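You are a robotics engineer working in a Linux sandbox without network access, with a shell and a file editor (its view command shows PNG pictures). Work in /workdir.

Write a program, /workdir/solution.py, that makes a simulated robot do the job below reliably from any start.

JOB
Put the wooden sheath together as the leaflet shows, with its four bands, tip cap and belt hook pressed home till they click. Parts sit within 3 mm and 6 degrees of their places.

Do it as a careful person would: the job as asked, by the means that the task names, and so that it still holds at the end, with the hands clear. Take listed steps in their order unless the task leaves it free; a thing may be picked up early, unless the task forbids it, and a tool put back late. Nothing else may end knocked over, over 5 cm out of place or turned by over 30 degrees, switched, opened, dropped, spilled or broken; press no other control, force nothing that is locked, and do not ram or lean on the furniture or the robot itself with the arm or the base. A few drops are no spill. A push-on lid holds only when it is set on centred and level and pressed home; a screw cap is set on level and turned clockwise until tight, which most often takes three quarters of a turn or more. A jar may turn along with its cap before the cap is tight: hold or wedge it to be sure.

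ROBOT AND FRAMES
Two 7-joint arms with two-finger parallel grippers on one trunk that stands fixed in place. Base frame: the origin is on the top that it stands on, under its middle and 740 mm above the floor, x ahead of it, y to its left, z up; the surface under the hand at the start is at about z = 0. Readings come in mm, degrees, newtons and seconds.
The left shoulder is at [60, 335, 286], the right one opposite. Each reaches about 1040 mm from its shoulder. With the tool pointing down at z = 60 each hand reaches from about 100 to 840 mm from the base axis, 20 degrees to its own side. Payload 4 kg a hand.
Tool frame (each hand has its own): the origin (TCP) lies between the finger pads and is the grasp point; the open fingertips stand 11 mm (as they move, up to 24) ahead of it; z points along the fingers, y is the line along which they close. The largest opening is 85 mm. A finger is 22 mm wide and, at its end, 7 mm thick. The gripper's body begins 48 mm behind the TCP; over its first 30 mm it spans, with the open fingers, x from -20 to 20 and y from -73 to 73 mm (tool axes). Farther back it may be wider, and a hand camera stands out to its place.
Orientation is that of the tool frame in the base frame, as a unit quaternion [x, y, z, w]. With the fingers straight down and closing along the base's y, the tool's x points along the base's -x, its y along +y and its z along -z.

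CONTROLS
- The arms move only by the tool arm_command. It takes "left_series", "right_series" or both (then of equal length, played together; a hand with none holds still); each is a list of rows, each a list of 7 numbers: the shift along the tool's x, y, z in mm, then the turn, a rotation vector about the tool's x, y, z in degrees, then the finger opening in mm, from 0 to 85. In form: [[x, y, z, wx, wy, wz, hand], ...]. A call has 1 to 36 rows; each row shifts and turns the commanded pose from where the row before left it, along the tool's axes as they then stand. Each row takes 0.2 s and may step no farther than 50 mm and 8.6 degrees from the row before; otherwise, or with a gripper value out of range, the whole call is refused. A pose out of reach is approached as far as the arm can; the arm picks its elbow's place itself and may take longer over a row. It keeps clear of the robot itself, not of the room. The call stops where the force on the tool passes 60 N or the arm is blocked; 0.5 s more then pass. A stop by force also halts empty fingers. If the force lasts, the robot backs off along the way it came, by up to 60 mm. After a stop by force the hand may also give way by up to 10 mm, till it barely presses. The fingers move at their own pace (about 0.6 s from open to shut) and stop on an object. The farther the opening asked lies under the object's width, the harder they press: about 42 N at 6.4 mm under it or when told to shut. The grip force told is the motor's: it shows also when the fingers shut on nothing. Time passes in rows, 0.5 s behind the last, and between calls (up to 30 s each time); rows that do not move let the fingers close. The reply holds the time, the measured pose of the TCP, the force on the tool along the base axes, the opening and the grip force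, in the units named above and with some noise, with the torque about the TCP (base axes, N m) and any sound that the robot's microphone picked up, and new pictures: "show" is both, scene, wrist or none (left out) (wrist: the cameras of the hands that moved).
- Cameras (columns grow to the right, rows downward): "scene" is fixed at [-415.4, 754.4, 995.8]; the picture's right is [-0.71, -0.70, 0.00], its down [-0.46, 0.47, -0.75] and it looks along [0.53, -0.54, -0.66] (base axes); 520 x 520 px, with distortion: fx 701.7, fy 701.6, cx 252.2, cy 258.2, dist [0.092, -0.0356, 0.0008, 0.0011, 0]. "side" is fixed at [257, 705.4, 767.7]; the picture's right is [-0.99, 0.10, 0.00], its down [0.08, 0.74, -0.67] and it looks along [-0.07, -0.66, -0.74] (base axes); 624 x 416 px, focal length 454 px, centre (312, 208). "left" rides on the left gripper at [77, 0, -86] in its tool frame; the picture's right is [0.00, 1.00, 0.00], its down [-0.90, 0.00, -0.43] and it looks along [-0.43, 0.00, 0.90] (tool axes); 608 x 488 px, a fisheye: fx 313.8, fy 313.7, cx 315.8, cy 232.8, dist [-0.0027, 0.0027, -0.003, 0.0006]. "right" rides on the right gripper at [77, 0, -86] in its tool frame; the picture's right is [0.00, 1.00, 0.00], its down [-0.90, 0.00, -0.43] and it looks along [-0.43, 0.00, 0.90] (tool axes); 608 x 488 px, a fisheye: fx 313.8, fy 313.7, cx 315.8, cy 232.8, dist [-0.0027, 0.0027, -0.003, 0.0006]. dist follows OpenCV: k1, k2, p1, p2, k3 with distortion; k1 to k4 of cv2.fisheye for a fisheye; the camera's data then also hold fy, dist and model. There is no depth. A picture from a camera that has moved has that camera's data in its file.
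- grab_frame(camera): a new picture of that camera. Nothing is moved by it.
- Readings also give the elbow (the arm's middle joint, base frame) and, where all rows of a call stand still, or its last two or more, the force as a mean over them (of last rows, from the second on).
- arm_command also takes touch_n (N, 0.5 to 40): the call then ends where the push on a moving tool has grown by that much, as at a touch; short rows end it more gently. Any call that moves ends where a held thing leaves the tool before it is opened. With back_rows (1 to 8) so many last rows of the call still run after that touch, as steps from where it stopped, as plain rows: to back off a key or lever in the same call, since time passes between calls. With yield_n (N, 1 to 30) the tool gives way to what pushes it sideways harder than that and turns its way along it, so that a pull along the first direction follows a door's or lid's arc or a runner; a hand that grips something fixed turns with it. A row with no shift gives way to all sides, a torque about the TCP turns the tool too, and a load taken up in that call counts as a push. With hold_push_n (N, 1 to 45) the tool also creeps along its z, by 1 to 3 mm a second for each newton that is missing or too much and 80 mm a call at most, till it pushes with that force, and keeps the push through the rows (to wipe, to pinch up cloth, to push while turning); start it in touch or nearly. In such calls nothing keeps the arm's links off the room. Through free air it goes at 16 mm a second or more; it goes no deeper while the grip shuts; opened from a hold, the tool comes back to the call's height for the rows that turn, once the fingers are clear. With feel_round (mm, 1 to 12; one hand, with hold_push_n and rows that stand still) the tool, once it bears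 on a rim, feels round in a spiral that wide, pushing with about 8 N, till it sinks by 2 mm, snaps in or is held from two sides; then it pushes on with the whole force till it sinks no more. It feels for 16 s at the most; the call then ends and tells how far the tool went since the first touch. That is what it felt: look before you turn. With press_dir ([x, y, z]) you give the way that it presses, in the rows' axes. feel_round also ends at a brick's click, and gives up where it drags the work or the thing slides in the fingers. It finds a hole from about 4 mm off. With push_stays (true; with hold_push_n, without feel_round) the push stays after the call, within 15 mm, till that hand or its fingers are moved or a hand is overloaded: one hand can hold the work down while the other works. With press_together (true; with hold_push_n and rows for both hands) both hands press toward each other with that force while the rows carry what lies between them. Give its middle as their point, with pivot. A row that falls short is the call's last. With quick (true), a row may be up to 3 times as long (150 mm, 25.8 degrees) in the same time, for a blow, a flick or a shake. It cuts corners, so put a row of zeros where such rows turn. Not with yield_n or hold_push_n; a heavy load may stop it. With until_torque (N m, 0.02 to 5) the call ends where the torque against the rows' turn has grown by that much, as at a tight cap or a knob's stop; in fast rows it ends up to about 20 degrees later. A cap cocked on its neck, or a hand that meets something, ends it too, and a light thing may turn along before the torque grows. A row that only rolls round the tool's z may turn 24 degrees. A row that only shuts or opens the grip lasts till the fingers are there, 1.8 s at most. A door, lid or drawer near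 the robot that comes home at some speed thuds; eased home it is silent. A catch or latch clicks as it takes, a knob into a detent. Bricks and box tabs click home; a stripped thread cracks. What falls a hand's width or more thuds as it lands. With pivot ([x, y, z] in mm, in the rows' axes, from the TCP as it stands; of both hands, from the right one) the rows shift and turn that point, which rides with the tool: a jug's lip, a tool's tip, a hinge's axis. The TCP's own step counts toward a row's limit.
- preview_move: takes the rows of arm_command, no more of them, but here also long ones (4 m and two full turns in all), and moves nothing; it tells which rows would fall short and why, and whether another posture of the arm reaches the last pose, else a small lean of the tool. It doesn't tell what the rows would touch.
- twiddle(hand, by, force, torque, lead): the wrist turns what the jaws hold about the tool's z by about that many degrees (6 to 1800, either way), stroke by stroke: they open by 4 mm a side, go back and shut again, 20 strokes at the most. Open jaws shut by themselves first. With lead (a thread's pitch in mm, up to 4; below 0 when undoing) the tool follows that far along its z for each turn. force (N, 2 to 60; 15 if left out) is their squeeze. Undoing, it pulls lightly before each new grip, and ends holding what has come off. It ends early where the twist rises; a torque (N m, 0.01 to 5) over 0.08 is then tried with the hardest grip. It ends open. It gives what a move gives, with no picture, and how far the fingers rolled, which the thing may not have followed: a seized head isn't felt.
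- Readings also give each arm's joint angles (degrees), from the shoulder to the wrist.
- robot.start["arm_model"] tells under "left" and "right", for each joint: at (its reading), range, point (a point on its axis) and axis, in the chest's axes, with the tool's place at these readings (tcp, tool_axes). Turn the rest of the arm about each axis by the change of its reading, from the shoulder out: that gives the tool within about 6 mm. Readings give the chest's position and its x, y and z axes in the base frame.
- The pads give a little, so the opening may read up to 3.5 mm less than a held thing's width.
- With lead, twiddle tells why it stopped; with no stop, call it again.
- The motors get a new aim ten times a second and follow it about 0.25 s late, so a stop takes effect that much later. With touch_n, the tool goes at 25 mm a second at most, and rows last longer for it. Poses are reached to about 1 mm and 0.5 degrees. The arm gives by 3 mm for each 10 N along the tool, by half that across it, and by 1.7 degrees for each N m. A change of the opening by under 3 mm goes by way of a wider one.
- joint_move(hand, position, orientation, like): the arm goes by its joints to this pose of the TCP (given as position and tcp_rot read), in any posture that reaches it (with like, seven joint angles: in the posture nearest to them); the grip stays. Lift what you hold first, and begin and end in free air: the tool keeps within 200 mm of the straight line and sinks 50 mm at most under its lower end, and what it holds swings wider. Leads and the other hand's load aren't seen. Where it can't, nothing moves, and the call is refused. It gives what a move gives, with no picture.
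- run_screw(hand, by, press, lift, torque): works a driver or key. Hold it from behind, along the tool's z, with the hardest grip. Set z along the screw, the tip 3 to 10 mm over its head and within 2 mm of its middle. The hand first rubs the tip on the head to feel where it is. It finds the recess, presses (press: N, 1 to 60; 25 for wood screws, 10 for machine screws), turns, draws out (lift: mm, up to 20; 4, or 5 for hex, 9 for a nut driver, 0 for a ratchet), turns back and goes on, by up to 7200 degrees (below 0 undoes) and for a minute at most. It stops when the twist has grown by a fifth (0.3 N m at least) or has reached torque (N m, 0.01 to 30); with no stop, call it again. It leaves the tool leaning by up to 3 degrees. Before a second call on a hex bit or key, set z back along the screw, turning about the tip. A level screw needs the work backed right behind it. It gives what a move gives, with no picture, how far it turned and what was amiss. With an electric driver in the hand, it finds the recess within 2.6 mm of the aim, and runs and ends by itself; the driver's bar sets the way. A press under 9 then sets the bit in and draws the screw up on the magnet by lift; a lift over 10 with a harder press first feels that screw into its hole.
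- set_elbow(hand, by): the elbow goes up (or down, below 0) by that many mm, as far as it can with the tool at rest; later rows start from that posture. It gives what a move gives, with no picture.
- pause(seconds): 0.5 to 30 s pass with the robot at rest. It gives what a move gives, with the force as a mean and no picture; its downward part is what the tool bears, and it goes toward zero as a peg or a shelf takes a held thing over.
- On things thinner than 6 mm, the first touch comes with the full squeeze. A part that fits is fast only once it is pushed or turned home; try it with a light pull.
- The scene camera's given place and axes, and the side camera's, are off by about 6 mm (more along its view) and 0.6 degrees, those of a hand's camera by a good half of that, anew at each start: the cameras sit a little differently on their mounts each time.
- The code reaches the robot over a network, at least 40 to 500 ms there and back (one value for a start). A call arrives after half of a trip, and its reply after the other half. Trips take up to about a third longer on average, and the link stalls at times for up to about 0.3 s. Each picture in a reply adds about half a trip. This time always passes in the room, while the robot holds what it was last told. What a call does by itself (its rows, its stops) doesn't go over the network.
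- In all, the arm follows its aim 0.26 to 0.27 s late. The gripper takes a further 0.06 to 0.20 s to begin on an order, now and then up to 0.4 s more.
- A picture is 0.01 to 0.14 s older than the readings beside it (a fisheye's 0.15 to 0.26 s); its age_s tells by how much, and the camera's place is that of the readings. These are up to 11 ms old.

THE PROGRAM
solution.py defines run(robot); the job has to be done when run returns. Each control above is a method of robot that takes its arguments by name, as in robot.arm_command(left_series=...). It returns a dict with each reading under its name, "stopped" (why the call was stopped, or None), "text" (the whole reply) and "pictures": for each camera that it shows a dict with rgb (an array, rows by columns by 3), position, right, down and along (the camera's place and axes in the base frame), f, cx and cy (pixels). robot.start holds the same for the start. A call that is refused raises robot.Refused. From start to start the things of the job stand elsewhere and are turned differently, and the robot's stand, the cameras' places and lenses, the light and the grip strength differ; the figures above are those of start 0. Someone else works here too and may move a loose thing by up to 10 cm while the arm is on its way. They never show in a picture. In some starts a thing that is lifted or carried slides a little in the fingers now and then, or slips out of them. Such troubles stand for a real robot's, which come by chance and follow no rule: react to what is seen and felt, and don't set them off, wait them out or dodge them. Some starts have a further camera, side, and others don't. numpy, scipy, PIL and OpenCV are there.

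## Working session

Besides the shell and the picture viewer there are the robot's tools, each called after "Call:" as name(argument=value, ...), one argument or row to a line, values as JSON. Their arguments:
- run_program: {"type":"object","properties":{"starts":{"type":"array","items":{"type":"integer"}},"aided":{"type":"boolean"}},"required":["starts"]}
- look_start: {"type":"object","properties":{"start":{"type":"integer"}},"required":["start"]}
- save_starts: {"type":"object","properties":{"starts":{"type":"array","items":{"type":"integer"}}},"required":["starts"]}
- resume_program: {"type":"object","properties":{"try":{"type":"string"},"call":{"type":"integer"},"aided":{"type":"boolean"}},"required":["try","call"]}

Start 0 reads:
time: 0.0
left_position: [430.4, 161.9, 328.2]
left_tcp_rot: [0.0, 1.0, 0.0, 0.0]
left_force: [-0.1, 0.2, 0.2]
left_ft_torque: [0.02, 0.0, 0.04]
left_gripper_width: 85.2
left_grasp_force: 0.0
left_joint angles: [-4.7, 17.4, -39.5, 86.1, 11.1, 80.5, 144.6]
left_elbow: [183.4, 345.1, 686.2]
right_position: [414.8, -198.3, 338.0]
right_tcp_rot: [0.0, 1.0, 0.0, 0.0]
right_force: [0.1, 0.6, 0.4]
right_ft_torque: [0.01, -0.01, 0.02]
right_gripper_width: 85.2
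right_grasp_force: 0.0
right_joint angles: [-29.8, 22.2, -71.4, 89.0, 21.1, 84.0, 137.5]
right_elbow: [186.9, -415.7, 680.9]
chest position: [-0.1, 0.1, 285.8]
chest axes: [[1.0, 0.0004, 0.0], [-0.0004, 1.0, 0.0], [0.0, 0.0, 1.0]]
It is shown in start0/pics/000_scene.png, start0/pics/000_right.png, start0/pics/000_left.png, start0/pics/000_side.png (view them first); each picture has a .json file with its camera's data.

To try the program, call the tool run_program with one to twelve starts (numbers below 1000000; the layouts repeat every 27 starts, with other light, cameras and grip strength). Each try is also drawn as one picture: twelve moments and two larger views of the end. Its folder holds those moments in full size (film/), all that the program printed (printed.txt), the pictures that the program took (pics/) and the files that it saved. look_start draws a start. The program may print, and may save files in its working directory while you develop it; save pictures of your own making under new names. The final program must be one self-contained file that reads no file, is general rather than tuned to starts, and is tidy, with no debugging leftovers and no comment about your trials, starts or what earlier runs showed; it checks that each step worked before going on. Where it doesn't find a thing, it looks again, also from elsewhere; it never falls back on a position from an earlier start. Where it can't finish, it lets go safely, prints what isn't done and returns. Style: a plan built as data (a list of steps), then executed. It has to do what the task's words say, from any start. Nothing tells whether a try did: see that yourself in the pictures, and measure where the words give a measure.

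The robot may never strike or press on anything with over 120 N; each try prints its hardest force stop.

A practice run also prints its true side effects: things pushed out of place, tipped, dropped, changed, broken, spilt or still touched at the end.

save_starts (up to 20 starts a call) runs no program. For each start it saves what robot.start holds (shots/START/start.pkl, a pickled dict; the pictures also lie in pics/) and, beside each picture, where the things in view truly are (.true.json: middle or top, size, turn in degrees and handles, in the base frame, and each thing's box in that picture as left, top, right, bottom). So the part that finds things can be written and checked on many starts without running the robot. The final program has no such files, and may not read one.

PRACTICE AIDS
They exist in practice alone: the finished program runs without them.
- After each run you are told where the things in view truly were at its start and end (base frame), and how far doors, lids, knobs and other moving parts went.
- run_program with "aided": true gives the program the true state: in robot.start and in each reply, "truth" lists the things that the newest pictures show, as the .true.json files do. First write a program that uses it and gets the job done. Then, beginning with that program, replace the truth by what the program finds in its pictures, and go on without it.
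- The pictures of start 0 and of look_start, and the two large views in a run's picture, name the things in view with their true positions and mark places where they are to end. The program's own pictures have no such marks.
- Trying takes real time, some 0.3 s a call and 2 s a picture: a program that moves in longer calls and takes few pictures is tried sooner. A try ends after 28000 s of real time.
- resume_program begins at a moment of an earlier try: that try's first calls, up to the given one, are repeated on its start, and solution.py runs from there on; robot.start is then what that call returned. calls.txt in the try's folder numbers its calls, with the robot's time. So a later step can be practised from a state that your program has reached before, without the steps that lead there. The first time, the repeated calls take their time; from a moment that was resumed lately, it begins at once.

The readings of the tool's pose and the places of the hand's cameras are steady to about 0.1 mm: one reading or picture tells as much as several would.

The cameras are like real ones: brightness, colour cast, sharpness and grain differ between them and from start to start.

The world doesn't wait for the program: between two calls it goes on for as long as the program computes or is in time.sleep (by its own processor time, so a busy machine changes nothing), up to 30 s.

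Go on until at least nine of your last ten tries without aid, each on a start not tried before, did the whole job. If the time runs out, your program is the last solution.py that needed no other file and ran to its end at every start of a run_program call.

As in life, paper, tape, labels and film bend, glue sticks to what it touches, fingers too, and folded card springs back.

```bash
cd /workdir; ls -laR . | head -50; cat start0/pics/*.json; nproc; free -g; python3 -V; python3 -c "import cv2, scipy, numpy; print(cv2.__version__, scipy.__version__, numpy.__version__)"; pip list 2>/dev/null
```

```text
.:
total 16
drwxr-xr-x  4 agent agent 4096 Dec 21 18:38 .
drwxr-xr-x 22 root  root  4096 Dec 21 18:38 ..
drwxr-xr-x  2 agent agent 4096 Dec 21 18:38 pics
drwxr-xr-x  3 agent agent 4096 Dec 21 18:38 start0

./pics:
total 8
drwxr-xr-x 2 agent agent 4096 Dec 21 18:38 .
drwxr-xr-x 4 agent agent 4096 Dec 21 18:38 ..

./start0:
total 12
drwxr-xr-x 3 agent agent 4096 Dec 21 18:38 .
drwxr-xr-x 4 agent agent 4096 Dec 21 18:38 ..
drwxr-xr-x 2 agent agent 4096 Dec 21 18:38 pics

./start0/pics:
total 1528
drwxr-xr-x 2 agent agent   4096 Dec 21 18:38 .
drwxr-xr-x 3 agent agent   4096 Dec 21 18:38 ..
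-rw-r--r-- 1 agent agent    265 Jan  1  1970 000_left.json
-rw-r--r-- 1 agent agent 385384 Jan  1  1970 000_left.png
-rw-r--r-- 1 agent agent    269 Jan  1  1970 000_right.json
-rw-r--r-- 1 agent agent 381231 Jan  1  1970 000_right.png
-rw-r--r-- 1 agent agent    274 Jan  1  1970 000_scene.json
-rw-r--r-- 1 agent agent 385479 Jan  1  1970 000_scene.png
-rw-r--r-- 1 agent agent    193 Jan  1  1970 000_side.json
-rw-r--r-- 1 agent agent 372784 Jan  1  1970 000_side.png
{"position": [353.0, 162.5, 414.7], "right": [-0.001, 1.0, -0.0003], "down": [0.902, 0.001, 0.4317], "along": [0.4317, 0.0001, -0.902], "f": 313.8, "cx": 315.8, "cy": 232.8, "fy": 313.7, "dist": [-0.0027, 0.0027, -0.003, 0.0006], "model": "fisheye", "age_s": 0.199}{"position": [338.5, -198.5, 424.8], "right": [-0.0013, 1.0, 0.0004], "down": [0.9017, 0.0011, 0.4322], "along": [0.4322, 0.0009, -0.9017], "f": 313.8, "cx": 315.8, "cy": 232.8, "fy": 313.7, "dist": [-0.0027, 0.0027, -0.003, 0.0006], "model": "fisheye", "age_s": 0.165}{"position": [-415.4, 754.4, 995.8], "right": [-0.7126, -0.7016, 0.0], "down": [-0.4603, 0.4675, -0.7547], "along": [0.5295, -0.5378, -0.6561], "f": 701.7, "cx": 252.2, "cy": 258.2, "fy": 701.6, "dist": [0.092, -0.0356, 0.0008, 0.0011, 0], "model": "radial", "age_s": 0.051}{"position": [257.0, 705.4, 767.7], "right": [-0.9946, 0.1038, 0.0], "down": [0.0773, 0.74, -0.6681], "along": [-0.0694, -0.6645, -0.7441], "f": 453.5, "cx": 312.0, "cy": 208.0, "age_s": 0.034}2
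               total        used        free      shared  buff/cache   available
Mem:               3           0           3           0           0           3
Swap:              0           0           0
Python 3.13.15
4.12.0 1.16.1 2.3.5
```

View /workdir/start0/pics/000_scene.png

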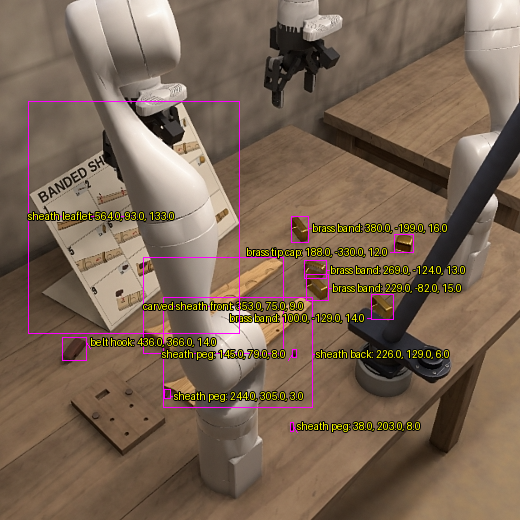

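View /workdir/start0/pics/000_right.png

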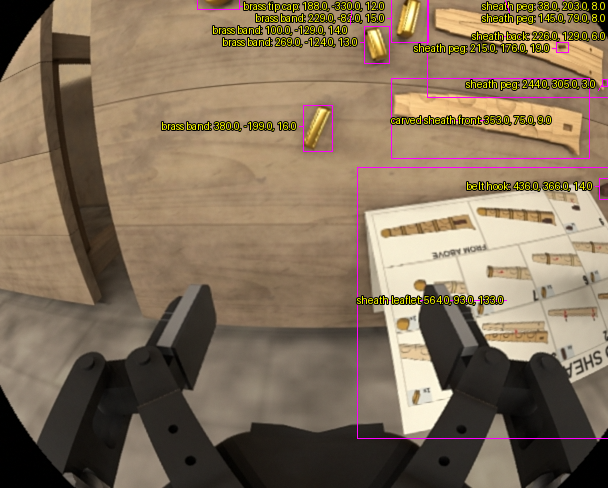

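View /workdir/start0/pics/000_left.png

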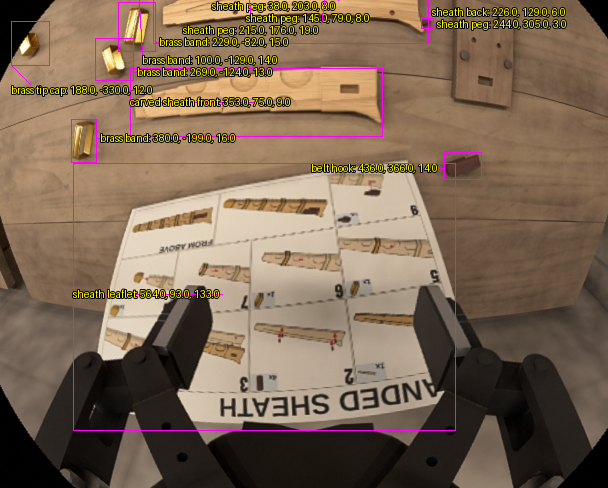

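View /workdir/start0/pics/000_side.png

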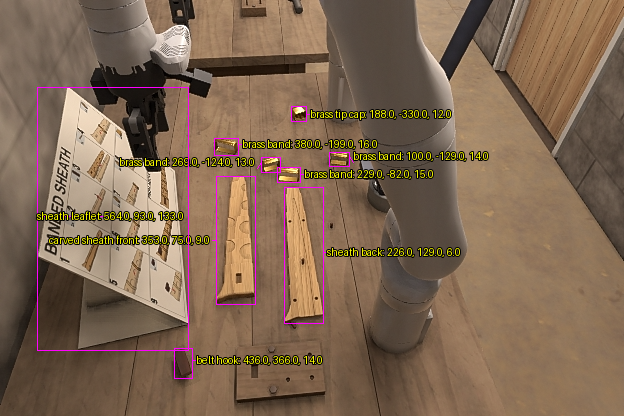

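Call:
save_starts(
  starts=[0,1,2,3,4,5,6,7,8,9,10,11,12,13,14,15,16,17,18,19],
)

```text
shots/0: start.pkl, pics/000_scene.true.json, pics/000_right.true.json, pics/000_left.true.json, pics/000_side.true.json
shots/1: start.pkl, pics/000_scene.true.json, pics/000_right.true.json, pics/000_left.true.json, pics/000_side.true.json
shots/2: start.pkl, pics/000_scene.true.json, pics/000_right.true.json, pics/000_left.true.json, pics/000_side.true.json
shots/3: start.pkl, pics/000_scene.true.json, pics/000_right.true.json, pics/000_left.true.json, pics/000_side.true.json
shots/4: start.pkl, pics/000_scene.true.json, pics/000_right.true.json, pics/000_left.true.json, pics/000_side.true.json
shots/5: start.pkl, pics/000_scene.true.json, pics/000_right.true.json, pics/000_left.true.json, pics/000_side.true.json
shots/6: start.pkl, pics/000_scene.true.json, pics/000_right.true.json, pics/000_left.true.json, pics/000_side.true.json
shots/7: start.pkl, pics/000_scene.true.json, pics/000_right.true.json, pics/000_left.true.json, pics/000_side.true.json
shots/8: start.pkl, pics/000_scene.true.json, pics/000_right.true.json, pics/000_left.true.json, pics/000_side.true.json
shots/9: start.pkl, pics/000_scene.true.json, pics/000_right.true.json, pics/000_left.true.json, pics/000_side.true.json
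shots/10: start.pkl, pics/000_scene.true.json, pics/000_right.true.json, pics/000_left.true.json, pics/000_side.true.json
shots/11: start.pkl, pics/000_scene.true.json, pics/000_right.true.json, pics/000_left.true.json, pics/000_side.true.json
shots/12: start.pkl, pics/000_scene.true.json, pics/000_right.true.json, pics/000_left.true.json, pics/000_side.true.json
shots/13: start.pkl, pics/000_scene.true.json, pics/000_right.true.json, pics/000_left.true.json, pics/000_side.true.json
shots/14: start.pkl, pics/000_scene.true.json, pics/000_right.true.json, pics/000_left.true.json, pics/000_side.true.json
shots/15: start.pkl, pics/000_scene.true.json, pics/000_right.true.json, pics/000_left.true.json, pics/000_side.true.json
shots/16: start.pkl, pics/000_scene.true.json, pics/000_right.true.json, pics/000_left.true.json, pics/000_side.true.json
shots/17: start.pkl, pics/000_scene.true.json, pics/000_right.true.json, pics/000_left.true.json, pics/000_side.true.json
shots/18: start.pkl, pics/000_scene.true.json, pics/000_right.true.json, pics/000_left.true.json, pics/000_side.true.json
shots/19: start.pkl, pics/000_scene.true.json, pics/000_right.true.json, pics/000_left.true.json, pics/000_side.true.json
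```

Call:
save_starts(
  starts=[20,21,22,23,24,25,26],
)

```text
shots/20: start.pkl, pics/000_scene.true.json, pics/000_right.true.json, pics/000_left.true.json, pics/000_side.true.json
shots/21: start.pkl, pics/000_scene.true.json, pics/000_right.true.json, pics/000_left.true.json, pics/000_side.true.json
shots/22: start.pkl, pics/000_scene.true.json, pics/000_right.true.json, pics/000_left.true.json, pics/000_side.true.json
shots/23: start.pkl, pics/000_scene.true.json, pics/000_right.true.json, pics/000_left.true.json, pics/000_side.true.json
shots/24: start.pkl, pics/000_scene.true.json, pics/000_right.true.json, pics/000_left.true.json, pics/000_side.true.json
shots/25: start.pkl, pics/000_scene.true.json, pics/000_right.true.json, pics/000_left.true.json, pics/000_side.true.json
shots/26: start.pkl, pics/000_scene.true.json, pics/000_right.true.json, pics/000_left.true.json, pics/000_side.true.json
```

```bash
cd /workdir; ls -R shots/0; cat shots/0/pics/000_scene.true.json; echo; python3 -c "
import pickle
d=pickle.load(open('shots/0/start.pkl','rb'))
for k,v in d.items():
    if k=='pictures':
        for c,p in v.items(): print(c,{a:(b.shape if a=='rgb' else b) for a,b in p.items()})
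    else: print(k,':',v)
"
```

```text
shots/0:
pics
start.pkl

shots/0/pics:
000_left.json
000_left.png
000_left.true.json
000_right.json
000_right.png
000_right.true.json
000_scene.json
000_scene.png
000_scene.true.json
000_side.json
000_side.png
000_side.true.json
{"time_s": 0.0, "things": [{"name": "sheath back", "centre": [226.0, 129.0, 6.0], "size": [11.0, 73.0, 342.0], "yaw": -103.0, "tilt": 90, "foot_top_z": [0.0, 11.0], "box": [163, 297, 312, 407]}, {"name": "carved sheath front", "centre": [353.0, 75.0, 9.0], "size": [342.0, 73.0, 18.0], "yaw": -89.0, "tilt": 0, "foot_top_z": [0.0, 19.0], "box": [143, 257, 283, 353]}, {"name": "sheath peg", "centre": [38.0, 203.0, 8.0], "size": [6.0, 6.0, 16.0], "yaw": -44.0, "tilt": 0, "foot_top_z": [0.0, 16.0], "box": [290, 422, 293, 431]}, {"name": "sheath peg", "centre": [145.0, 79.0, 8.0], "size": [6.0, 6.0, 16.0], "yaw": -145.0, "tilt": 0, "foot_top_z": [0.0, 16.0], "box": [292, 349, 296, 357]}, {"name": "sheath peg", "centre": [244.0, 305.0, 3.0], "size": [6.0, 6.0, 16.0], "yaw": -151.0, "tilt": 90, "foot_top_z": [-1.0, 7.0], "box": [164, 389, 170, 398]}, {"name": "sheath peg", "centre": [215.0, 176.0, 19.0], "size": [6.0, 6.0, 16.0], "yaw": 76.0, "tilt": 0, "foot_top_z": [11.0, 27.0]}, {"name": "brass band", "centre": [380.0, -199.0, 16.0], "size": [32.0, 58.0, 15.0], "yaw": 70.0, "tilt": 90, "foot_top_z": [0.0, 32.0], "box": [291, 216, 308, 242]}, {"name": "brass band", "centre": [229.0, -82.0, 15.0], "size": [30.0, 53.0, 15.0], "yaw": -101.0, "tilt": 90, "foot_top_z": [0.0, 30.0], "box": [306, 274, 328, 300]}, {"name": "brass band", "centre": [100.0, -129.0, 14.0], "size": [28.0, 48.0, 15.0], "yaw": -100.0, "tilt": 90, "foot_top_z": [0.0, 28.0], "box": [371, 294, 393, 319]}, {"name": "brass band", "centre": [269.0, -124.0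, 13.0], "size": [26.0, 43.0, 15.0], "yaw": -116.0, "tilt": 90, "foot_top_z": [0.0, 27.0], "box": [304, 260, 326, 278]}, {"name": "brass tip cap", "centre": [188.0, -330.0, 12.0], "size": [25.0, 36.0, 35.0], "yaw": 101.0, "tilt": 90, "foot_top_z": [0.0, 25.0], "box": [394, 234, 413, 252]}, {"name": "belt hook", "centre": [436.0, 366.0, 14.0], "size": [51.0, 18.0, 27.0], "yaw": 112.0, "tilt": 0, "foot_top_z": [0.0, 27.0], "box": [62, 337, 86, 360]}, {"name": "sheath leaflet", "centre": [564.0, 93.0, 133.0], "size": [420.0, 193.0, 265.0], "yaw": -81.0, "tilt": 0, "foot_top_z": [0.0, 265.0], "box": [28, 101, 239, 333]}]}
stopped : None
text : time: 0.0
left_position: [430.4, 161.9, 328.2]
left_tcp_rot: [0.0, 1.0, 0.0, 0.0]
left_force: [-0.1, 0.2, 0.2]
left_ft_torque: [0.02, 0.0, 0.04]
left_gripper_width: 85.2
left_grasp_force: 0.0
left_joint angles: [-4.7, 17.4, -39.5, 86.1, 11.1, 80.5, 144.6]
left_elbow: [183.4, 345.1, 686.2]
right_position: [414.8, -198.3, 338.0]
right_tcp_rot: [0.0, 1.0, 0.0, 0.0]
right_force: [0.1, 0.6, 0.4]
right_ft_torque: [0.01, -0.01, 0.02]
right_gripper_width: 85.2
right_grasp_force: 0.0
right_joint angles: [-29.8, 22.2, -71.4, 89.0, 21.1, 84.0, 137.5]
right_elbow: [186.9, -415.7, 680.9]
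chest position: [-0.1, 0.1, 285.8]
chest axes: [[1.0, 0.0004, 0.0], [-0.0004, 1.0, 0.0], [0.0, 0.0, 1.0]]
time : 0.0
left_position : [430.4, 161.9, 328.2]
left_tcp_rot : [0.0, 1.0, 0.0, 0.0]
left_force : [-0.1, 0.2, 0.2]
left_ft_torque : [0.02, 0.0, 0.04]
left_gripper_width : 85.2
left_grasp_force : 0.0
left_joint angles : [-4.7, 17.4, -39.5, 86.1, 11.1, 80.5, 144.6]
left_elbow : [183.4, 345.1, 686.2]
right_position : [414.8, -198.3, 338.0]
right_tcp_rot : [0.0, 1.0, 0.0, 0.0]
right_force : [0.1, 0.6, 0.4]
right_ft_torque : [0.01, -0.01, 0.02]
right_gripper_width : 85.2
right_grasp_force : 0.0
right_joint angles : [-29.8, 22.2, -71.4, 89.0, 21.1, 84.0, 137.5]
right_elbow : [186.9, -415.7, 680.9]
chest position : [-0.1, 0.1, 285.8]
chest axes : [[1.0, 0.0004, 0.0], [-0.0004, 1.0, 0.0], [0.0, 0.0, 1.0]]
scene {'position': array([-415.4,  754.4,  995.8]), 'right': array([-0.7126, -0.7016,  0.    ]), 'down': array([-0.4603,  0.4675, -0.7547]), 'along': array([ 0.5295, -0.5378, -0.6561]), 'f': 701.7, 'cx': 252.2, 'cy': 258.2, 'fy': 701.6, 'dist': array([ 0.092 , -0.0356,  0.0008,  0.0011,  0.    ]), 'model': 'radial', 'age_s': 0.051, 'rgb': (520, 520, 3)}
right {'position': array([ 338.5, -198.5,  424.8]), 'right': array([-1.3e-03,  1.0e+00,  4.0e-04]), 'down': array([0.9017, 0.0011, 0.4322]), 'along': array([ 4.322e-01,  9.000e-04, -9.017e-01]), 'f': 313.8, 'cx': 315.8, 'cy': 232.8, 'fy': 313.7, 'dist': array([-0.0027,  0.0027, -0.003 ,  0.0006]), 'model': 'fisheye', 'age_s': 0.165, 'rgb': (488, 608, 3)}
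left {'position': array([353. , 162.5, 414.7]), 'right': array([-1.e-03,  1.e+00, -3.e-04]), 'down': array([0.902 , 0.001 , 0.4317]), 'along': array([ 4.317e-01,  1.000e-04, -9.020e-01]), 'f': 313.8, 'cx': 315.8, 'cy': 232.8, 'fy': 313.7, 'dist': array([-0.0027,  0.0027, -0.003 ,  0.0006]), 'model': 'fisheye', 'age_s': 0.199, 'rgb': (488, 608, 3)}
side {'position': array([257. , 705.4, 767.7]), 'right': array([-0.9946,  0.1038,  0.    ]), 'down': array([ 0.0773,  0.74  , -0.6681]), 'along': array([-0.0694, -0.6645, -0.7441]), 'f': 453.5, 'cx': 312.0, 'cy': 208.0, 'age_s': 0.034, 'rgb': (416, 624, 3)}
arm_model : {'left': {'at': [-4.7, 17.43, -39.53, 86.1, 11.15, 80.46, 144.6], 'range': [[-175.0, 175.0], [-126.0, 126.0], [-175.0, 175.0], [2.0, 145.0], [-175.0, 175.0], [-117.0, 117.0], [-175.0, 175.0]], 'point': [[60.0, 330.0, -128.3], [59.6, 335.4, 0.0], [121.9, 346.9, 200.8], [181.2, 346.8, 402.7], [345.4, 222.6, 369.4], [430.4, 162.0, 351.8], [430.3, 161.8, 184.4]], 'axis': [[0.0, 0.0, -1.0], [-0.082, 0.9966, 0.0], [0.2986, 0.0246, 0.9541], [0.542, 0.8185, -0.1907], [0.8041, -0.571, -0.1657], [0.579, 0.8153, 0.0], [0.0001, 0.0, -1.0]], 'slides': [False, False, False, False, False, False, False], 'tcp': [430.3, 161.8, 42.3], 'tool_axes': [[-1.0, -0.0003, -0.0001], [-0.0003, 1.0, 0.0], [0.0001, 0.0, -1.0]]}, 'right': {'at': [-29.79, 22.2, -71.4, 88.95, 21.11, 84.02, 137.5], 'range': [[-175.0, 175.0], [-126.0, 126.0], [-175.0, 175.0], [2.0, 145.0], [-175.0, 175.0], [-117.0, 117.0], [-175.0, 175.0]], 'point': [[60.0, -330.0, -128.3], [57.3, -334.7, 0.0], [123.1, -379.7, 194.8], [188.3, -414.6, 391.9], [337.2, -270.0, 372.6], [414.8, -198.6, 361.6], [414.7, -198.4, 194.2]], 'axis': [[0.0, 0.0, 1.0], [0.4968, 0.8679, 0.0], [-0.3279, 0.1877, -0.9259], [-0.6031, 0.7128, 0.358],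 [-0.7331, -0.6722, 0.1036], [-0.6759, 0.737, -0.0002], [-0.0006, -0.0003, 1.0]], 'slides': [False, False, False, False, False, False, False], 'tcp': [414.8, -198.4, 52.1], 'tool_axes': [[-1.0, -0.0004, -0.0006], [-0.0004, 1.0, 0.0003], [0.0006, 0.0003, -1.0]]}}
```

```bash
cd /workdir; python3 -c "
import json,glob
for s in range(27):
    seen={}
    for c in ['scene','side','left','right']:
        try: d=json.load(open(f'shots/{s}/pics/000_{c}.true.json'))
        except: print('no',c); continue
        for t in d['things']:
            seen[(t['name'],tuple(t['centre']))]=t
    print('==',s)
    for k,t in sorted(seen.items()): print('  ',t['name'],t['centre'],t['size'],t['yaw'],t['tilt'],t['foot_top_z'],[x for x in t if x not in('name','centre','size','yaw','tilt','foot_top_z','box')])
" | sed 's/\.0//g'
```

```text
== 0
   belt hook [436, 366, 14] [51, 18, 27] 112 0 [0, 27] []
   brass band [100, -129, 14] [28, 48, 15] -100 90 [0, 28] []
   brass band [229, -82, 15] [30, 53, 15] -101 90 [0, 30] []
   brass band [269, -124, 13] [26, 43, 15] -116 90 [0, 27] []
   brass band [380, -199, 16] [32, 58, 15] 70 90 [0, 32] []
   brass tip cap [188, -330, 12] [25, 36, 35] 101 90 [0, 25] []
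   carved sheath front [353, 75, 9] [342, 73, 18] -89 0 [0, 19] []
   sheath back [226, 129, 6] [11, 73, 342] -103 90 [0, 11] []
   sheath leaflet [564, 93, 133] [420, 193, 265] -81 0 [0, 265] []
   sheath peg [38, 203, 8] [6, 6, 16] -44 0 [0, 16] []
   sheath peg [145, 79, 8] [6, 6, 16] -145 0 [0, 16] []
   sheath peg [215, 176, 19] [6, 6, 16] 76 0 [11, 27] []
   sheath peg [244, 305, 3] [6, 6, 16] -151 90 [-1, 7] []
== 1
   belt hook [693, 246, 14] [51, 18, 27] -134 0 [0, 27] []
   brass band [278, 33, 14] [28, 48, 15] 173 90 [0, 28] []
   brass band [313, -83, 16] [32, 58, 15] 13 90 [0, 32] []
   brass band [386, 59, 13] [26, 43, 15] 126 90 [0, 27] []
   brass band [389, 159, 15] [30, 53, 15] -160 90 [0, 30] []
   brass tip cap [170, 109, 12] [25, 36, 35] 25 90 [0, 25] []
   carved sheath front [580, -32, 9] [342, 73, 18] 175 0 [0, 19] []
   sheath back [626, 72, 6] [11, 73, 342] 165 90 [0, 11] []
   sheath leaflet [733, -240, 133] [420, 193, 265] -170 0 [0, 265] []
   sheath peg [617, 131, 8] [6, 6, 16] -155 0 [0, 16] []
   sheath peg [801, 271, 8] [6, 6, 16] -99 0 [0, 16] []
   sheath peg [825, 47, 8] [6, 6, 16] -152 0 [0, 16] []
   sheath peg [843, -71, 8] [6, 6, 16] 103 0 [0, 16] []
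== 2
   belt hook [369, 294, 14] [51, 18, 27] 134 0 [0, 27] []
   brass band [82, -99, 15] [30, 53, 15] -71 90 [0, 30] []
   brass band [163, -195, 14] [28, 48, 15] -78 90 [0, 28] []
   brass band [282, -124, 13] [26, 43, 15] -109 90 [0, 27] []
   brass band [346, -225, 16] [32, 58, 15] 101 90 [0, 32] []
   brass tip cap [382, -315, 12] [25, 36, 35] 89 90 [0, 25] []
   carved sheath front [333, 79, 9] [342, 73, 18] -91 0 [0, 19] []
   sheath back [229, 141, 6] [11, 73, 342] -103 90 [0, 11] []
   sheath leaflet [535, -15, 133] [420, 193, 265] -91 0 [0, 265] []
   sheath peg [80, 160, 8] [6, 6, 16] 35 0 [0, 16] []
   sheath peg [153, 118, 8] [6, 6, 16] -122 0 [0, 16] []
   sheath peg [230, 487, 8] [6, 6, 16] -44 0 [0, 16] []
   sheath peg [279, 341, 8] [6, 6, 16] -22 0 [0, 16] []
== 3
   belt hook [142, 98, 14] [51, 18, 27] -153 0 [0, 27] []
   brass band [149, -106, 14] [28, 48, 15] -83 90 [0, 28] []
   brass band [255, -166, 15] [30, 53, 15] -81 90 [0, 30] []
   brass band [337, -137, 13] [26, 43, 15] -133 90 [0, 27] []
   brass band [349, -204, 16] [32, 58, 15] 125 90 [0, 32] []
   brass tip cap [154, -315, 12] [25, 36, 35] 98 90 [0, 25] []
   carved sheath front [332, 62, 9] [342, 73, 18] -92 0 [0, 19] []
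   sheath back [231, 85, 6] [11, 73, 342] -106 90 [0, 11] []
   sheath leaflet [561, 133, 133] [420, 193, 265] -95 0 [0, 265] []
   sheath peg [157, 240, 8] [6, 6, 16] 22 0 [0, 16] []
   sheath peg [223, 287, 8] [6, 6, 16] 39 0 [0, 16] []
   sheath peg [357, 288, 8] [6, 6, 16] -124 0 [0, 16] []
   sheath peg [416, 189, 8] [6, 6, 16] -178 0 [0, 16] []
== 4
   belt hook [140, 376, 14] [51, 18, 27] -19 0 [0, 27] []
   brass band [189, -341, 14] [28, 48, 15] -48 90 [0, 28] []
   brass band [217, -190, 15] [30, 53, 15] -122 90 [0, 30] []
   brass band [291, -320, 16] [32, 58, 15] 64 90 [0, 32] []
   brass band [306, -235, 13] [26, 43, 15] -143 90 [0, 27] []
   brass tip cap [182, -437, 12] [25, 36, 35] 121 90 [0, 25] []
   carved sheath front [329, -3, 9] [342, 73, 18] -92 0 [0, 19] []
   sheath back [223, 62, 6] [11, 73, 342] -102 90 [0, 11] []
   sheath leaflet [543, -21, 133] [420, 193, 265] -88 0 [0, 265] []
   sheath peg [293, 404, 8] [6, 6, 16] 83 0 [0, 16] []
   sheath peg [391, 9, 8] [6, 6, 16] -70 0 [0, 16] []
   sheath peg [436, 247, 8] [6, 6, 16] -95 0 [0, 16] []
== 5
   belt hook [129, 121, 14] [51, 18, 27] 150 0 [0, 27] []
   brass band [70, -243, 15] [30, 53, 15] -112 90 [0, 30] []
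   brass band [194, -193, 13] [26, 43, 15] -122 90 [0, 27] []
   brass band [293, -312, 14] [28, 48, 15] -77 90 [0, 28] []
   brass band [386, -281, 16] [32, 58, 15] 67 90 [0, 32] []
   brass tip cap [279, -371, 12] [25, 36, 35] 72 90 [0, 25] []
   carved sheath front [345, 16, 9] [342, 73, 18] -99 0 [0, 19] []
   sheath back [227, 26, 6] [11, 73, 342] -101 90 [0, 11] []
   sheath leaflet [544, 63, 133] [420, 193, 265] -87 0 [0, 265] []
   sheath peg [132, 27, 8] [6, 6, 16] 91 0 [0, 16] []
   sheath peg [142, 79, 8] [6, 6, 16] -14 0 [0, 16] []
   sheath peg [175, 290, 8] [6, 6, 16] -109 0 [0, 16] []
   sheath peg [193, 188, 19] [6, 6, 16] 121 0 [11, 27] []
== 6
   belt hook [640, 200, 14] [51, 18, 27] 53 0 [0, 27] []
   brass band [256, 169, 14] [28, 48, 15] 177 90 [0, 28] []
   brass band [291, 8, 16] [32, 58, 15] -29 90 [0, 32] []
   brass band [347, -76, 13] [26, 43, 15] 97 90 [0, 27] []
   brass band [370, 124, 15] [30, 53, 15] 142 90 [0, 30] []
   brass tip cap [180, 101, 12] [25, 36, 35] 16 90 [0, 25] []
   carved sheath front [583, -53, 9] [342, 73, 18] 175 0 [0, 19] []
   sheath back [646, 81, 6] [11, 73, 342] 168 90 [0, 11] []
   sheath leaflet [545, -254, 133] [420, 193, 265] -171 0 [0, 265] []
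   sheath peg [570, 147, 8] [6, 6, 16] 24 0 [0, 16] []
   sheath peg [738, 147, 8] [6, 6, 16] -166 0 [0, 16] []
   sheath peg [818, -68, 8] [6, 6, 16] -76 0 [0, 16] []
   sheath peg [832, 36, 3] [6, 6, 16] 70 90 [0, 6] []
== 7
   belt hook [185, 295, 14] [51, 18, 27] 37 0 [0, 27] []
   brass band [126, -459, 14] [28, 48, 15] -60 90 [0, 28] []
   brass band [170, -334, 15] [30, 53, 15] -94 90 [0, 30] []
   brass band [194, -383, 16] [32, 58, 15] 92 90 [0, 32] []
   brass band [240, -338, 13] [26, 43, 15] -138 90 [0, 27] []
   brass tip cap [299, -494, 12] [25, 36, 35] 47 90 [0, 25] []
   carved sheath front [269, -122, 9] [342, 73, 18] -90 0 [0, 19] []
   sheath back [174, -82, 6] [11, 73, 342] -106 90 [0, 11] []
   sheath leaflet [482, -14, 133] [420, 193, 265] -99 0 [0, 265] []
   sheath peg [99, 24, 8] [6, 6, 16] 18 0 [0, 16] []
   sheath peg [251, 78, 8] [6, 6, 16] 148 0 [0, 16] []
   sheath peg [260, 241, 8] [6, 6, 16] 22 0 [0, 16] []
   sheath peg [334, 150, 8] [6, 6, 16] -83 0 [0, 16] []
== 8
   belt hook [57, -117, 14] [51, 18, 27] 16 0 [0, 27] []
   brass band [619, 19, 13] [26, 43, 15] -17 90 [0, 27] []
   brass band [643, -176, 15] [30, 53, 15] 16 90 [0, 30] []
   brass band [726, -206, 14] [28, 48, 15] -3 90 [0, 28] []
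   brass band [734, 76, 16] [32, 58, 15] -139 90 [0, 32] []
   brass tip cap [836, 4, 12] [25, 36, 35] 154 90 [0, 25] []
   carved sheath front [388, 35, 9] [342, 73, 18] -2 0 [0, 19] []
   sheath back [353, -66, 6] [11, 73, 342] -14 90 [0, 11] []
   sheath leaflet [425, 251, 133] [420, 193, 265] 16 0 [0, 265] []
   sheath peg [161, -47, 8] [6, 6, 16] 168 0 [0, 16] []
   sheath peg [193, 54, 8] [6, 6, 16] 1 0 [0, 16] []
   sheath peg [253, -163, 8] [6, 6, 16] 171 0 [0, 16] []
== 9
   belt hook [770, 276, 14] [51, 18, 27] 2 0 [0, 27] []
   brass band [259, -19, 16] [32, 58, 15] -7 90 [0, 32] []
   brass band [264, 80, 14] [28, 48, 15] -158 90 [0, 28] []
   brass band [374, -81, 13] [26, 43, 15] 145 90 [0, 27] []
   brass band [401, 49, 15] [30, 53, 15] 162 90 [0, 30] []
   brass tip cap [177, 141, 12] [25, 36, 35] -14 90 [0, 25] []
   carved sheath front [675, -45, 9] [342, 73, 18] 171 0 [0, 19] []
   sheath back [612, 138, 6] [11, 73, 342] 145 90 [0, 11] []
   sheath leaflet [614, -245, 133] [420, 193, 265] 180 0 [0, 265] []
   sheath peg [725, 98, 19] [6, 6, 16] -16 0 [11, 27] []
   sheath peg [728, 67, 3] [6, 6, 16] 113 90 [-1, 7] []
   sheath peg [851, 142, 8] [6, 6, 16] 92 0 [0, 16] []
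   sheath peg [870, -111, 8] [6, 6, 16] -124 0 [0, 16] []
== 10
   belt hook [263, 307, 9] [51, 18, 27] -160 90 [0, 18] []
   brass band [168, -171, 15] [30, 53, 15] -103 90 [0, 30] []
   brass band [209, -256, 14] [28, 48, 15] -113 90 [0, 28] []
   brass band [210, -102, 13] [26, 43, 15] -130 90 [0, 27] []
   brass band [421, -213, 16] [32, 58, 15] 130 90 [0, 32] []
   brass tip cap [207, -338, 12] [25, 36, 35] 89 90 [0, 25] []
   carved sheath front [326, 57, 9] [342, 73, 18] -88 0 [0, 19] []
   sheath back [220, 113, 6] [11, 73, 342] -105 90 [0, 11] []
   sheath leaflet [511, 122, 133] [420, 193, 265] -83 0 [0, 265] []
   sheath peg [118, 69, 8] [6, 6, 16] 43 0 [0, 16] []
   sheath peg [220, 189, 19] [6, 6, 16] -64 0 [11, 27] []
   sheath peg [262, 134, 8] [6, 6, 16] 136 0 [0, 16] []
   sheath peg [313, 313, 8] [6, 6, 16] 79 0 [0, 16] []
== 11
   belt hook [350, -242, 14] [51, 18, 27] -68 0 [0, 27] []
   brass band [581, -185, 15] [30, 53, 15] -17 90 [0, 30] []
   brass band [587, -51, 13] [26, 43, 15] -79 90 [0, 27] []
   brass band [640, -208, 14] [28, 48, 15] -24 90 [0, 28] []
   brass band [739, 43, 16] [32, 58, 15] -159 90 [0, 32] []
   brass tip cap [774, -42, 12] [25, 36, 35] 156 90 [0, 25] []
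   carved sheath front [385, 38, 9] [342, 73, 18] -2 0 [0, 19] []
   sheath back [360, -88, 6] [11, 73, 342] -18 90 [0, 11] []
   sheath leaflet [501, 223, 133] [420, 193, 265] -8 0 [0, 265] []
   sheath peg [96, 65, 8] [6, 6, 16] 170 0 [0, 16] []
   sheath peg [205, -63, 19] [6, 6, 16] 15 0 [11, 27] []
   sheath peg [358, -147, 8] [6, 6, 16] 98 0 [0, 16] []
   sheath peg [367, -181, 8] [6, 6, 16] -95 0 [0, 16] []
== 12
   belt hook [666, 179, 14] [51, 18, 27] 87 0 [0, 27] []
   brass band [242, 80, 16] [32, 58, 15] -8 90 [0, 32] []
   brass band [363, 153, 14] [28, 48, 15] 177 90 [0, 28] []
   brass band [420, 132, 15] [30, 53, 15] 147 90 [0, 30] []
   brass band [428, -119, 13] [26, 43, 15] 137 90 [0, 27] []
   brass tip cap [185, 23, 12] [25, 36, 35] -32 90 [0, 25] []
   carved sheath front [568, -36, 9] [342, 73, 18] 180 0 [0, 19] []
   sheath back [647, 63, 6] [11, 73, 342] 166 90 [0, 11] []
   sheath leaflet [601, -276, 133] [420, 193, 265] -178 0 [0, 265] []
   sheath peg [647, 130, 8] [6, 6, 16] 80 0 [0, 16] []
   sheath peg [705, -116, 8] [6, 6, 16] 24 0 [0, 16] []
   sheath peg [739, 76, 19] [6, 6, 16] 123 0 [11, 27] []
   sheath peg [798, 193, 8] [6, 6, 16] -90 0 [0, 16] []
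== 13
   belt hook [102, 240, 14] [51, 18, 27] 101 0 [0, 27] []
   brass band [180, -214, 15] [30, 53, 15] -121 90 [0, 30] []
   brass band [279, -301, 14] [28, 48, 15] -90 90 [0, 28] []
   brass band [300, -186, 13] [26, 43, 15] -141 90 [0, 27] []
   brass band [349, -255, 16] [32, 58, 15] 133 90 [0, 32] []
   brass tip cap [254, -381, 12] [25, 36, 35] 119 90 [0, 25] []
   carved sheath front [338, 26, 9] [342, 73, 18] -89 0 [0, 19] []
   sheath back [243, 69, 6] [11, 73, 342] -103 90 [0, 11] []
   sheath leaflet [526, 19, 133] [420, 193, 265] -91 0 [0, 265] []
   sheath peg [157, 25, 8] [6, 6, 16] 86 0 [0, 16] []
   sheath peg [157, 75, 8] [6, 6, 16] -16 0 [0, 16] []
   sheath peg [279, 284, 8] [6, 6, 16] 173 0 [0, 16] []
   sheath peg [325, 231, 8] [6, 6, 16] -169 0 [0, 16] []
== 14
   belt hook [939, -61, 14] [51, 18, 27] 131 0 [0, 27] []
   brass band [276, 39, 14] [28, 48, 15] 151 90 [0, 28] []
   brass band [361, -81, 13] [26, 43, 15] 132 90 [0, 27] []
   brass band [365, 179, 15] [30, 53, 15] -172 90 [0, 30] []
   brass band [409, 58, 16] [32, 58, 15] 25 90 [0, 32] []
   brass tip cap [156, 95, 12] [25, 36, 35] -28 90 [0, 25] []
   carved sheath front [582, -66, 9] [342, 73, 18] 179 0 [0, 19] []
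   sheath back [656, 57, 6] [11, 73, 342] 178 90 [0, 11] []
   sheath leaflet [577, -243, 133] [420, 193, 265] 176 0 [0, 265] []
   sheath peg [556, 170, 8] [6, 6, 16] 132 0 [0, 16] []
   sheath peg [663, 85, 19] [6, 6, 16] -133 0 [11, 27] []
   sheath peg [890, 107, 8] [6, 6, 16] 22 0 [0, 16] []
   sheath peg [916, 201, 8] [6, 6, 16] 106 0 [0, 16] []
== 15
   belt hook [60, 85, 14] [51, 18, 27] -149 0 [0, 27] []
   brass band [150, -383, 14] [28, 48, 15] -109 90 [0, 28] []
   brass band [191, -258, 15] [30, 53, 15] -78 90 [0, 30] []
   brass band [261, -237, 13] [26, 43, 15] -148 90 [0, 27] []
   brass band [393, -383, 16] [32, 58, 15] 130 90 [0, 32] []
   brass tip cap [137, -481, 12] [25, 36, 35] 106 90 [0, 25] []
   carved sheath front [347, -89, 9] [342, 73, 18] -92 0 [0, 19] []
   sheath back [245, -7, 6] [11, 73, 342] -102 90 [0, 11] []
   sheath leaflet [567, 13, 133] [420, 193, 265] -80 0 [0, 265] []
   sheath peg [117, 269, 8] [6, 6, 16] -90 0 [0, 16] []
   sheath peg [139, 4, 8] [6, 6, 16] -169 0 [0, 16] []
   sheath peg [410, -93, 8] [6, 6, 16] 80 0 [0, 16] []
== 16
   belt hook [608, 37, 14] [51, 18, 27] 164 0 [0, 27] []
   brass band [278, 5, 16] [32, 58, 15] 36 90 [0, 32] []
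   brass band [343, 62, 15] [30, 53, 15] 166 90 [0, 30] []
   brass band [345, 166, 14] [28, 48, 15] 149 90 [0, 28] []
   brass band [348, -68, 13] [26, 43, 15] 142 90 [0, 27] []
   brass tip cap [191, 160, 12] [25, 36, 35] -32 90 [0, 25] []
   carved sheath front [571, -46, 9] [342, 73, 18] 175 0 [0, 19] []
   sheath back [673, 76, 6] [11, 73, 342] 166 90 [0, 11] []
   sheath leaflet [510, -237, 133] [420, 193, 265] 177 0 [0, 265] []
   sheath peg [624, 84, 19] [6, 6, 16] 176 0 [11, 27] []
   sheath peg [714, 77, 19] [6, 6, 16] -157 0 [11, 27] []
   sheath peg [943, 36, 8] [6, 6, 16] 115 0 [0, 16] []
== 17
   belt hook [120, 145, 14] [51, 18, 27] -37 0 [0, 27] []
   brass band [151, -373, 15] [30, 53, 15] -64 90 [0, 30] []
   brass band [185, -288, 16] [32, 58, 15] 107 90 [0, 32] []
   brass band [263, -437, 14] [28, 48, 15] -59 90 [0, 28] []
   brass band [315, -381, 13] [26, 43, 15] -114 90 [0, 27] []
   brass tip cap [354, -507, 12] [25, 36, 35] 93 90 [0, 25] []
   carved sheath front [344, -39, 9] [342, 73, 18] -91 0 [0, 19] []
   sheath back [241, -73, 6] [11, 73, 342] -102 90 [0, 11] []
   sheath leaflet [577, -35, 133] [420, 193, 265] -94 0 [0, 265] []
   sheath peg [88, -3, 8] [6, 6, 16] -63 0 [0, 16] []
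   sheath peg [127, 271, 8] [6, 6, 16] 121 0 [0, 16] []
   sheath peg [134, -88, 8] [6, 6, 16] 45 0 [0, 16] []
   sheath peg [443, -46, 8] [6, 6, 16] 163 0 [0, 16] []
== 18
   belt hook [126, 32, 14] [51, 18, 27] 149 0 [0, 27] []
   brass band [84, -214, 15] [30, 53, 15] -60 90 [0, 30] []
   brass band [159, -277, 14] [28, 48, 15] -118 90 [0, 28] []
   brass band [339, -296, 13] [26, 43, 15] -107 90 [0, 27] []
   brass band [359, -387, 16] [32, 58, 15] 108 90 [0, 32] []
   brass tip cap [295, -442, 12] [25, 36, 35] 113 90 [0, 25] []
   carved sheath front [342, -41, 9] [342, 73, 18] -96 0 [0, 19] []
   sheath back [223, -23, 6] [11, 73, 342] -104 90 [0, 11] []
   sheath leaflet [545, -121, 133] [420, 193, 265] -93 0 [0, 265] []
   sheath peg [153, -86, 8] [6, 6, 16] 88 0 [0, 16] []
   sheath peg [227, 153, 3] [6, 6, 16] -13 90 [-1, 7] []
   sheath peg [254, 78, 8] [6, 6, 16] 160 0 [0, 16] []
   sheath peg [383, 157, 8] [6, 6, 16] 2 0 [0, 16] []
== 19
   belt hook [143, 222, 14] [51, 18, 27] 57 0 [0, 27] []
   brass band [213, -195, 15] [30, 53, 15] -100 90 [0, 30] []
   brass band [240, -331, 14] [28, 48, 15] -64 90 [0, 28] []
   brass band [295, -285, 13] [26, 43, 15] -127 90 [0, 27] []
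   brass band [377, -341, 16] [32, 58, 15] 72 90 [0, 32] []
   brass tip cap [380, -413, 12] [25, 36, 35] 62 90 [0, 25] []
   carved sheath front [323, 28, 9] [342, 73, 18] -92 0 [0, 19] []
   sheath back [228, 26, 6] [11, 73, 342] -105 90 [0, 11] []
   sheath leaflet [548, -59, 133] [420, 193, 265] -92 0 [0, 265] []
   sheath peg [143, 7, 8] [6, 6, 16] 41 0 [0, 16] []
   sheath peg [200, 367, 8] [6, 6, 16] -92 0 [0, 16] []
   sheath peg [379, 261, 8] [6, 6, 16] 58 0 [0, 16] []
   sheath peg [385, 9, 8] [6, 6, 16] 92 0 [0, 16] []
== 20
   belt hook [146, -152, 14] [51, 18, 27] -82 0 [0, 27] []
   brass band [609, -74, 14] [28, 48, 15] -26 90 [0, 28] []
   brass band [642, -170, 15] [30, 53, 15] -3 90 [0, 30] []
   brass band [674, -52, 13] [26, 43, 15] -56 90 [0, 27] []
   brass band [724, 114, 16] [32, 58, 15] -161 90 [0, 32] []
   brass tip cap [768, -86, 12] [25, 36, 35] 162 90 [0, 25] []
   carved sheath front [393, 24, 9] [342, 73, 18] -2 0 [0, 19] []
   sheath back [374, -73, 6] [11, 73, 342] -12 90 [0, 11] []
   sheath leaflet [375, 221, 133] [420, 193, 265] 9 0 [0, 265] []
   sheath peg [159, -78, 8] [6, 6, 16] 31 0 [0, 16] []
   sheath peg [259, -100, 19] [6, 6, 16] -155 0 [11, 27] []
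   sheath peg [371, -214, 8] [6, 6, 16] -27 0 [0, 16] []
== 21
   belt hook [117, -40, 14] [51, 18, 27] -37 0 [0, 27] []
   brass band [160, -200, 15] [30, 53, 15] -82 90 [0, 30] []
   brass band [230, -353, 14] [28, 48, 15] -120 90 [0, 28] []
   brass band [242, -229, 13] [26, 43, 15] -113 90 [0, 27] []
   brass band [325, -299, 16] [32, 58, 15] 89 90 [0, 32] []
   brass tip cap [138, -253, 12] [25, 36, 35] 90 90 [0, 25] []
   carved sheath front [341, -28, 9] [342, 73, 18] -84 0 [0, 19] []
   sheath back [225, 3, 6] [11, 73, 342] -105 90 [0, 11] []
   sheath leaflet [545, 103, 133] [420, 193, 265] -80 0 [0, 265] []
   sheath peg [179, 359, 8] [6, 6, 16] 143 0 [0, 16] []
   sheath peg [214, 40, 19] [6, 6, 16] -159 0 [11, 27] []
   sheath peg [216, -42, 19] [6, 6, 16] 131 0 [11, 27] []
   sheath peg [266, 235, 8] [6, 6, 16] 1 0 [0, 16] []
== 22
   belt hook [418, 361, 14] [51, 18, 27] 65 0 [0, 27] []
   brass band [225, -141, 15] [30, 53, 15] -129 90 [0, 30] []
   brass band [263, -247, 14] [28, 48, 15] -83 90 [0, 28] []
   brass band [293, -202, 13] [26, 43, 15] -121 90 [0, 27] []
   brass band [435, -249, 16] [32, 58, 15] 106 90 [0, 32] []
   brass tip cap [255, -346, 12] [25, 36, 35] 121 90 [0, 25] []
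   carved sheath front [336, 66, 9] [342, 73, 18] -90 0 [0, 19] []
   sheath back [227, 76, 6] [11, 73, 342] -102 90 [0, 11] []
   sheath leaflet [542, 12, 133] [420, 193, 265] -82 0 [0, 265] []
   sheath peg [111, 70, 8] [6, 6, 16] -148 0 [0, 16] []
   sheath peg [163, 142, 8] [6, 6, 16] -153 0 [0, 16] []
   sheath peg [208, 107, 19] [6, 6, 16] -180 0 [11, 27] []
   sheath peg [397, 122, 8] [6, 6, 16] -161 0 [0, 16] []
== 23
   belt hook [163, 282, 14] [51, 18, 27] -58 0 [0, 27] []
   brass band [122, -112, 14] [28, 48, 15] -110 90 [0, 28] []
   brass band [157, -44, 15] [30, 53, 15] -68 90 [0, 30] []
   brass band [392, -204, 16] [32, 58, 15] 115 90 [0, 32] []
   brass band [415, -121, 13] [26, 43, 15] -137 90 [0, 27] []
   brass tip cap [190, -269, 12] [25, 36, 35] 89 90 [0, 25] []
   carved sheath front [361, 75, 9] [342, 73, 18] -91 0 [0, 19] []
   sheath back [245, 113, 6] [11, 73, 342] -99 90 [0, 11] []
   sheath leaflet [561, 139, 133] [420, 193, 265] -92 0 [0, 265] []
   sheath peg [111, 114, 8] [6, 6, 16] -72 0 [0, 16] []
   sheath peg [214, 177, 19] [6, 6, 16] 3 0 [11, 27] []
   sheath peg [237, 449, 8] [6, 6, 16] 161 0 [0, 16] []
   sheath peg [315, 316, 8] [6, 6, 16] -40 0 [0, 16] []
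== 24
   belt hook [335, 380, 14] [51, 18, 27] 170 0 [0, 27] []
   brass band [96, -157, 15] [30, 53, 15] -70 90 [0, 30] []
   brass band [192, -358, 16] [32, 58, 15] 88 90 [0, 32] []
   brass band [239, -275, 14] [28, 48, 15] -82 90 [0, 28] []
   brass band [299, -234, 13] [26, 43, 15] -128 90 [0, 27] []
   brass tip cap [263, -422, 12] [25, 36, 35] 91 90 [0, 25] []
   carved sheath front [324, -23, 9] [342, 73, 18] -90 0 [0, 19] []
   sheath back [233, 5, 6] [11, 73, 342] -105 90 [0, 11] []
   sheath leaflet [554, 38, 133] [420, 193, 265] -108 0 [0, 265] []
   sheath peg [117, 106, 8] [6, 6, 16] 77 0 [0, 16] []
   sheath peg [157, 49, 8] [6, 6, 16] -166 0 [0, 16] []
   sheath peg [269, 226, 8] [6, 6, 16] 166 0 [0, 16] []
   sheath peg [326, 240, 8] [6, 6, 16] 36 0 [0, 16] []
== 25
   belt hook [261, 315, 14] [51, 18, 27] 113 0 [0, 27] []
   brass band [158, -356, 14] [28, 48, 15] -76 90 [0, 28] []
   brass band [209, -247, 15] [30, 53, 15] -62 90 [0, 30] []
   brass band [327, -377, 16] [32, 58, 15] 71 90 [0, 32] []
   brass band [351, -265, 13] [26, 43, 15] -144 90 [0, 27] []
   brass tip cap [197, -421, 12] [25, 36, 35] 97 90 [0, 25] []
   carved sheath front [340, -17, 9] [342, 73, 18] -91 0 [0, 19] []
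   sheath back [237, -2, 6] [11, 73, 342] -103 90 [0, 11] []
   sheath leaflet [503, 58, 133] [420, 193, 265] -92 0 [0, 265] []
   sheath peg [161, -10, 8] [6, 6, 16] -77 0 [0, 16] []
   sheath peg [163, -40, 8] [6, 6, 16] 44 0 [0, 16] []
   sheath peg [241, -2, 19] [6, 6, 16] 169 0 [11, 27] []
== 26
   belt hook [811, -26, 14] [51, 18, 27] -4 0 [0, 27] []
   brass band [263, 153, 14] [28, 48, 15] 162 90 [0, 28] []
   brass band [293, -21, 16] [32, 58, 15] 10 90 [0, 32] []
   brass band [330, 38, 13] [26, 43, 15] 133 90 [0, 27] []
   brass band [334, 104, 15] [30, 53, 15] -167 90 [0, 30] []
   brass tip cap [291, -97, 12] [25, 36, 35] -35 90 [0, 25] []
   carved sheath front [558, -63, 9] [342, 73, 18] -168 0 [0, 19] []
   sheath back [626, 72, 6] [11, 73, 342] 169 90 [0, 11] []
   sheath leaflet [593, -270, 133] [420, 193, 265] 179 0 [0, 265] []
   sheath peg [650, 143, 8] [6, 6, 16] 136 0 [0, 16] []
   sheath peg [666, 216, 8] [6, 6, 16] 58 0 [0, 16] []
   sheath peg [684, 101, 19] [6, 6, 16] 130 0 [11, 27] []
   sheath peg [715, 220, 8] [6, 6, 16] -117 0 [0, 16] []
```

```bash
cd /workdir; python3 -c "
from PIL import Image
im=Image.new('RGB',(1248,1010))
im.paste(Image.open('shots/0/pics/000_left.png'),(0,0))
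im.paste(Image.open('shots/0/pics/000_right.png'),(624,0))
im.paste(Image.open('shots/0/pics/000_scene.png'),(0,490))
im.paste(Image.open('shots/0/pics/000_side.png'),(624,490))
im.save('pics/a.png')
a=Image.open('shots/0/pics/000_left.png').crop((70,150,470,440)).rotate(180).resize((1200,870),Image.LANCZOS); a.save('pics/b.png')
"
```

```text
(no output)
```

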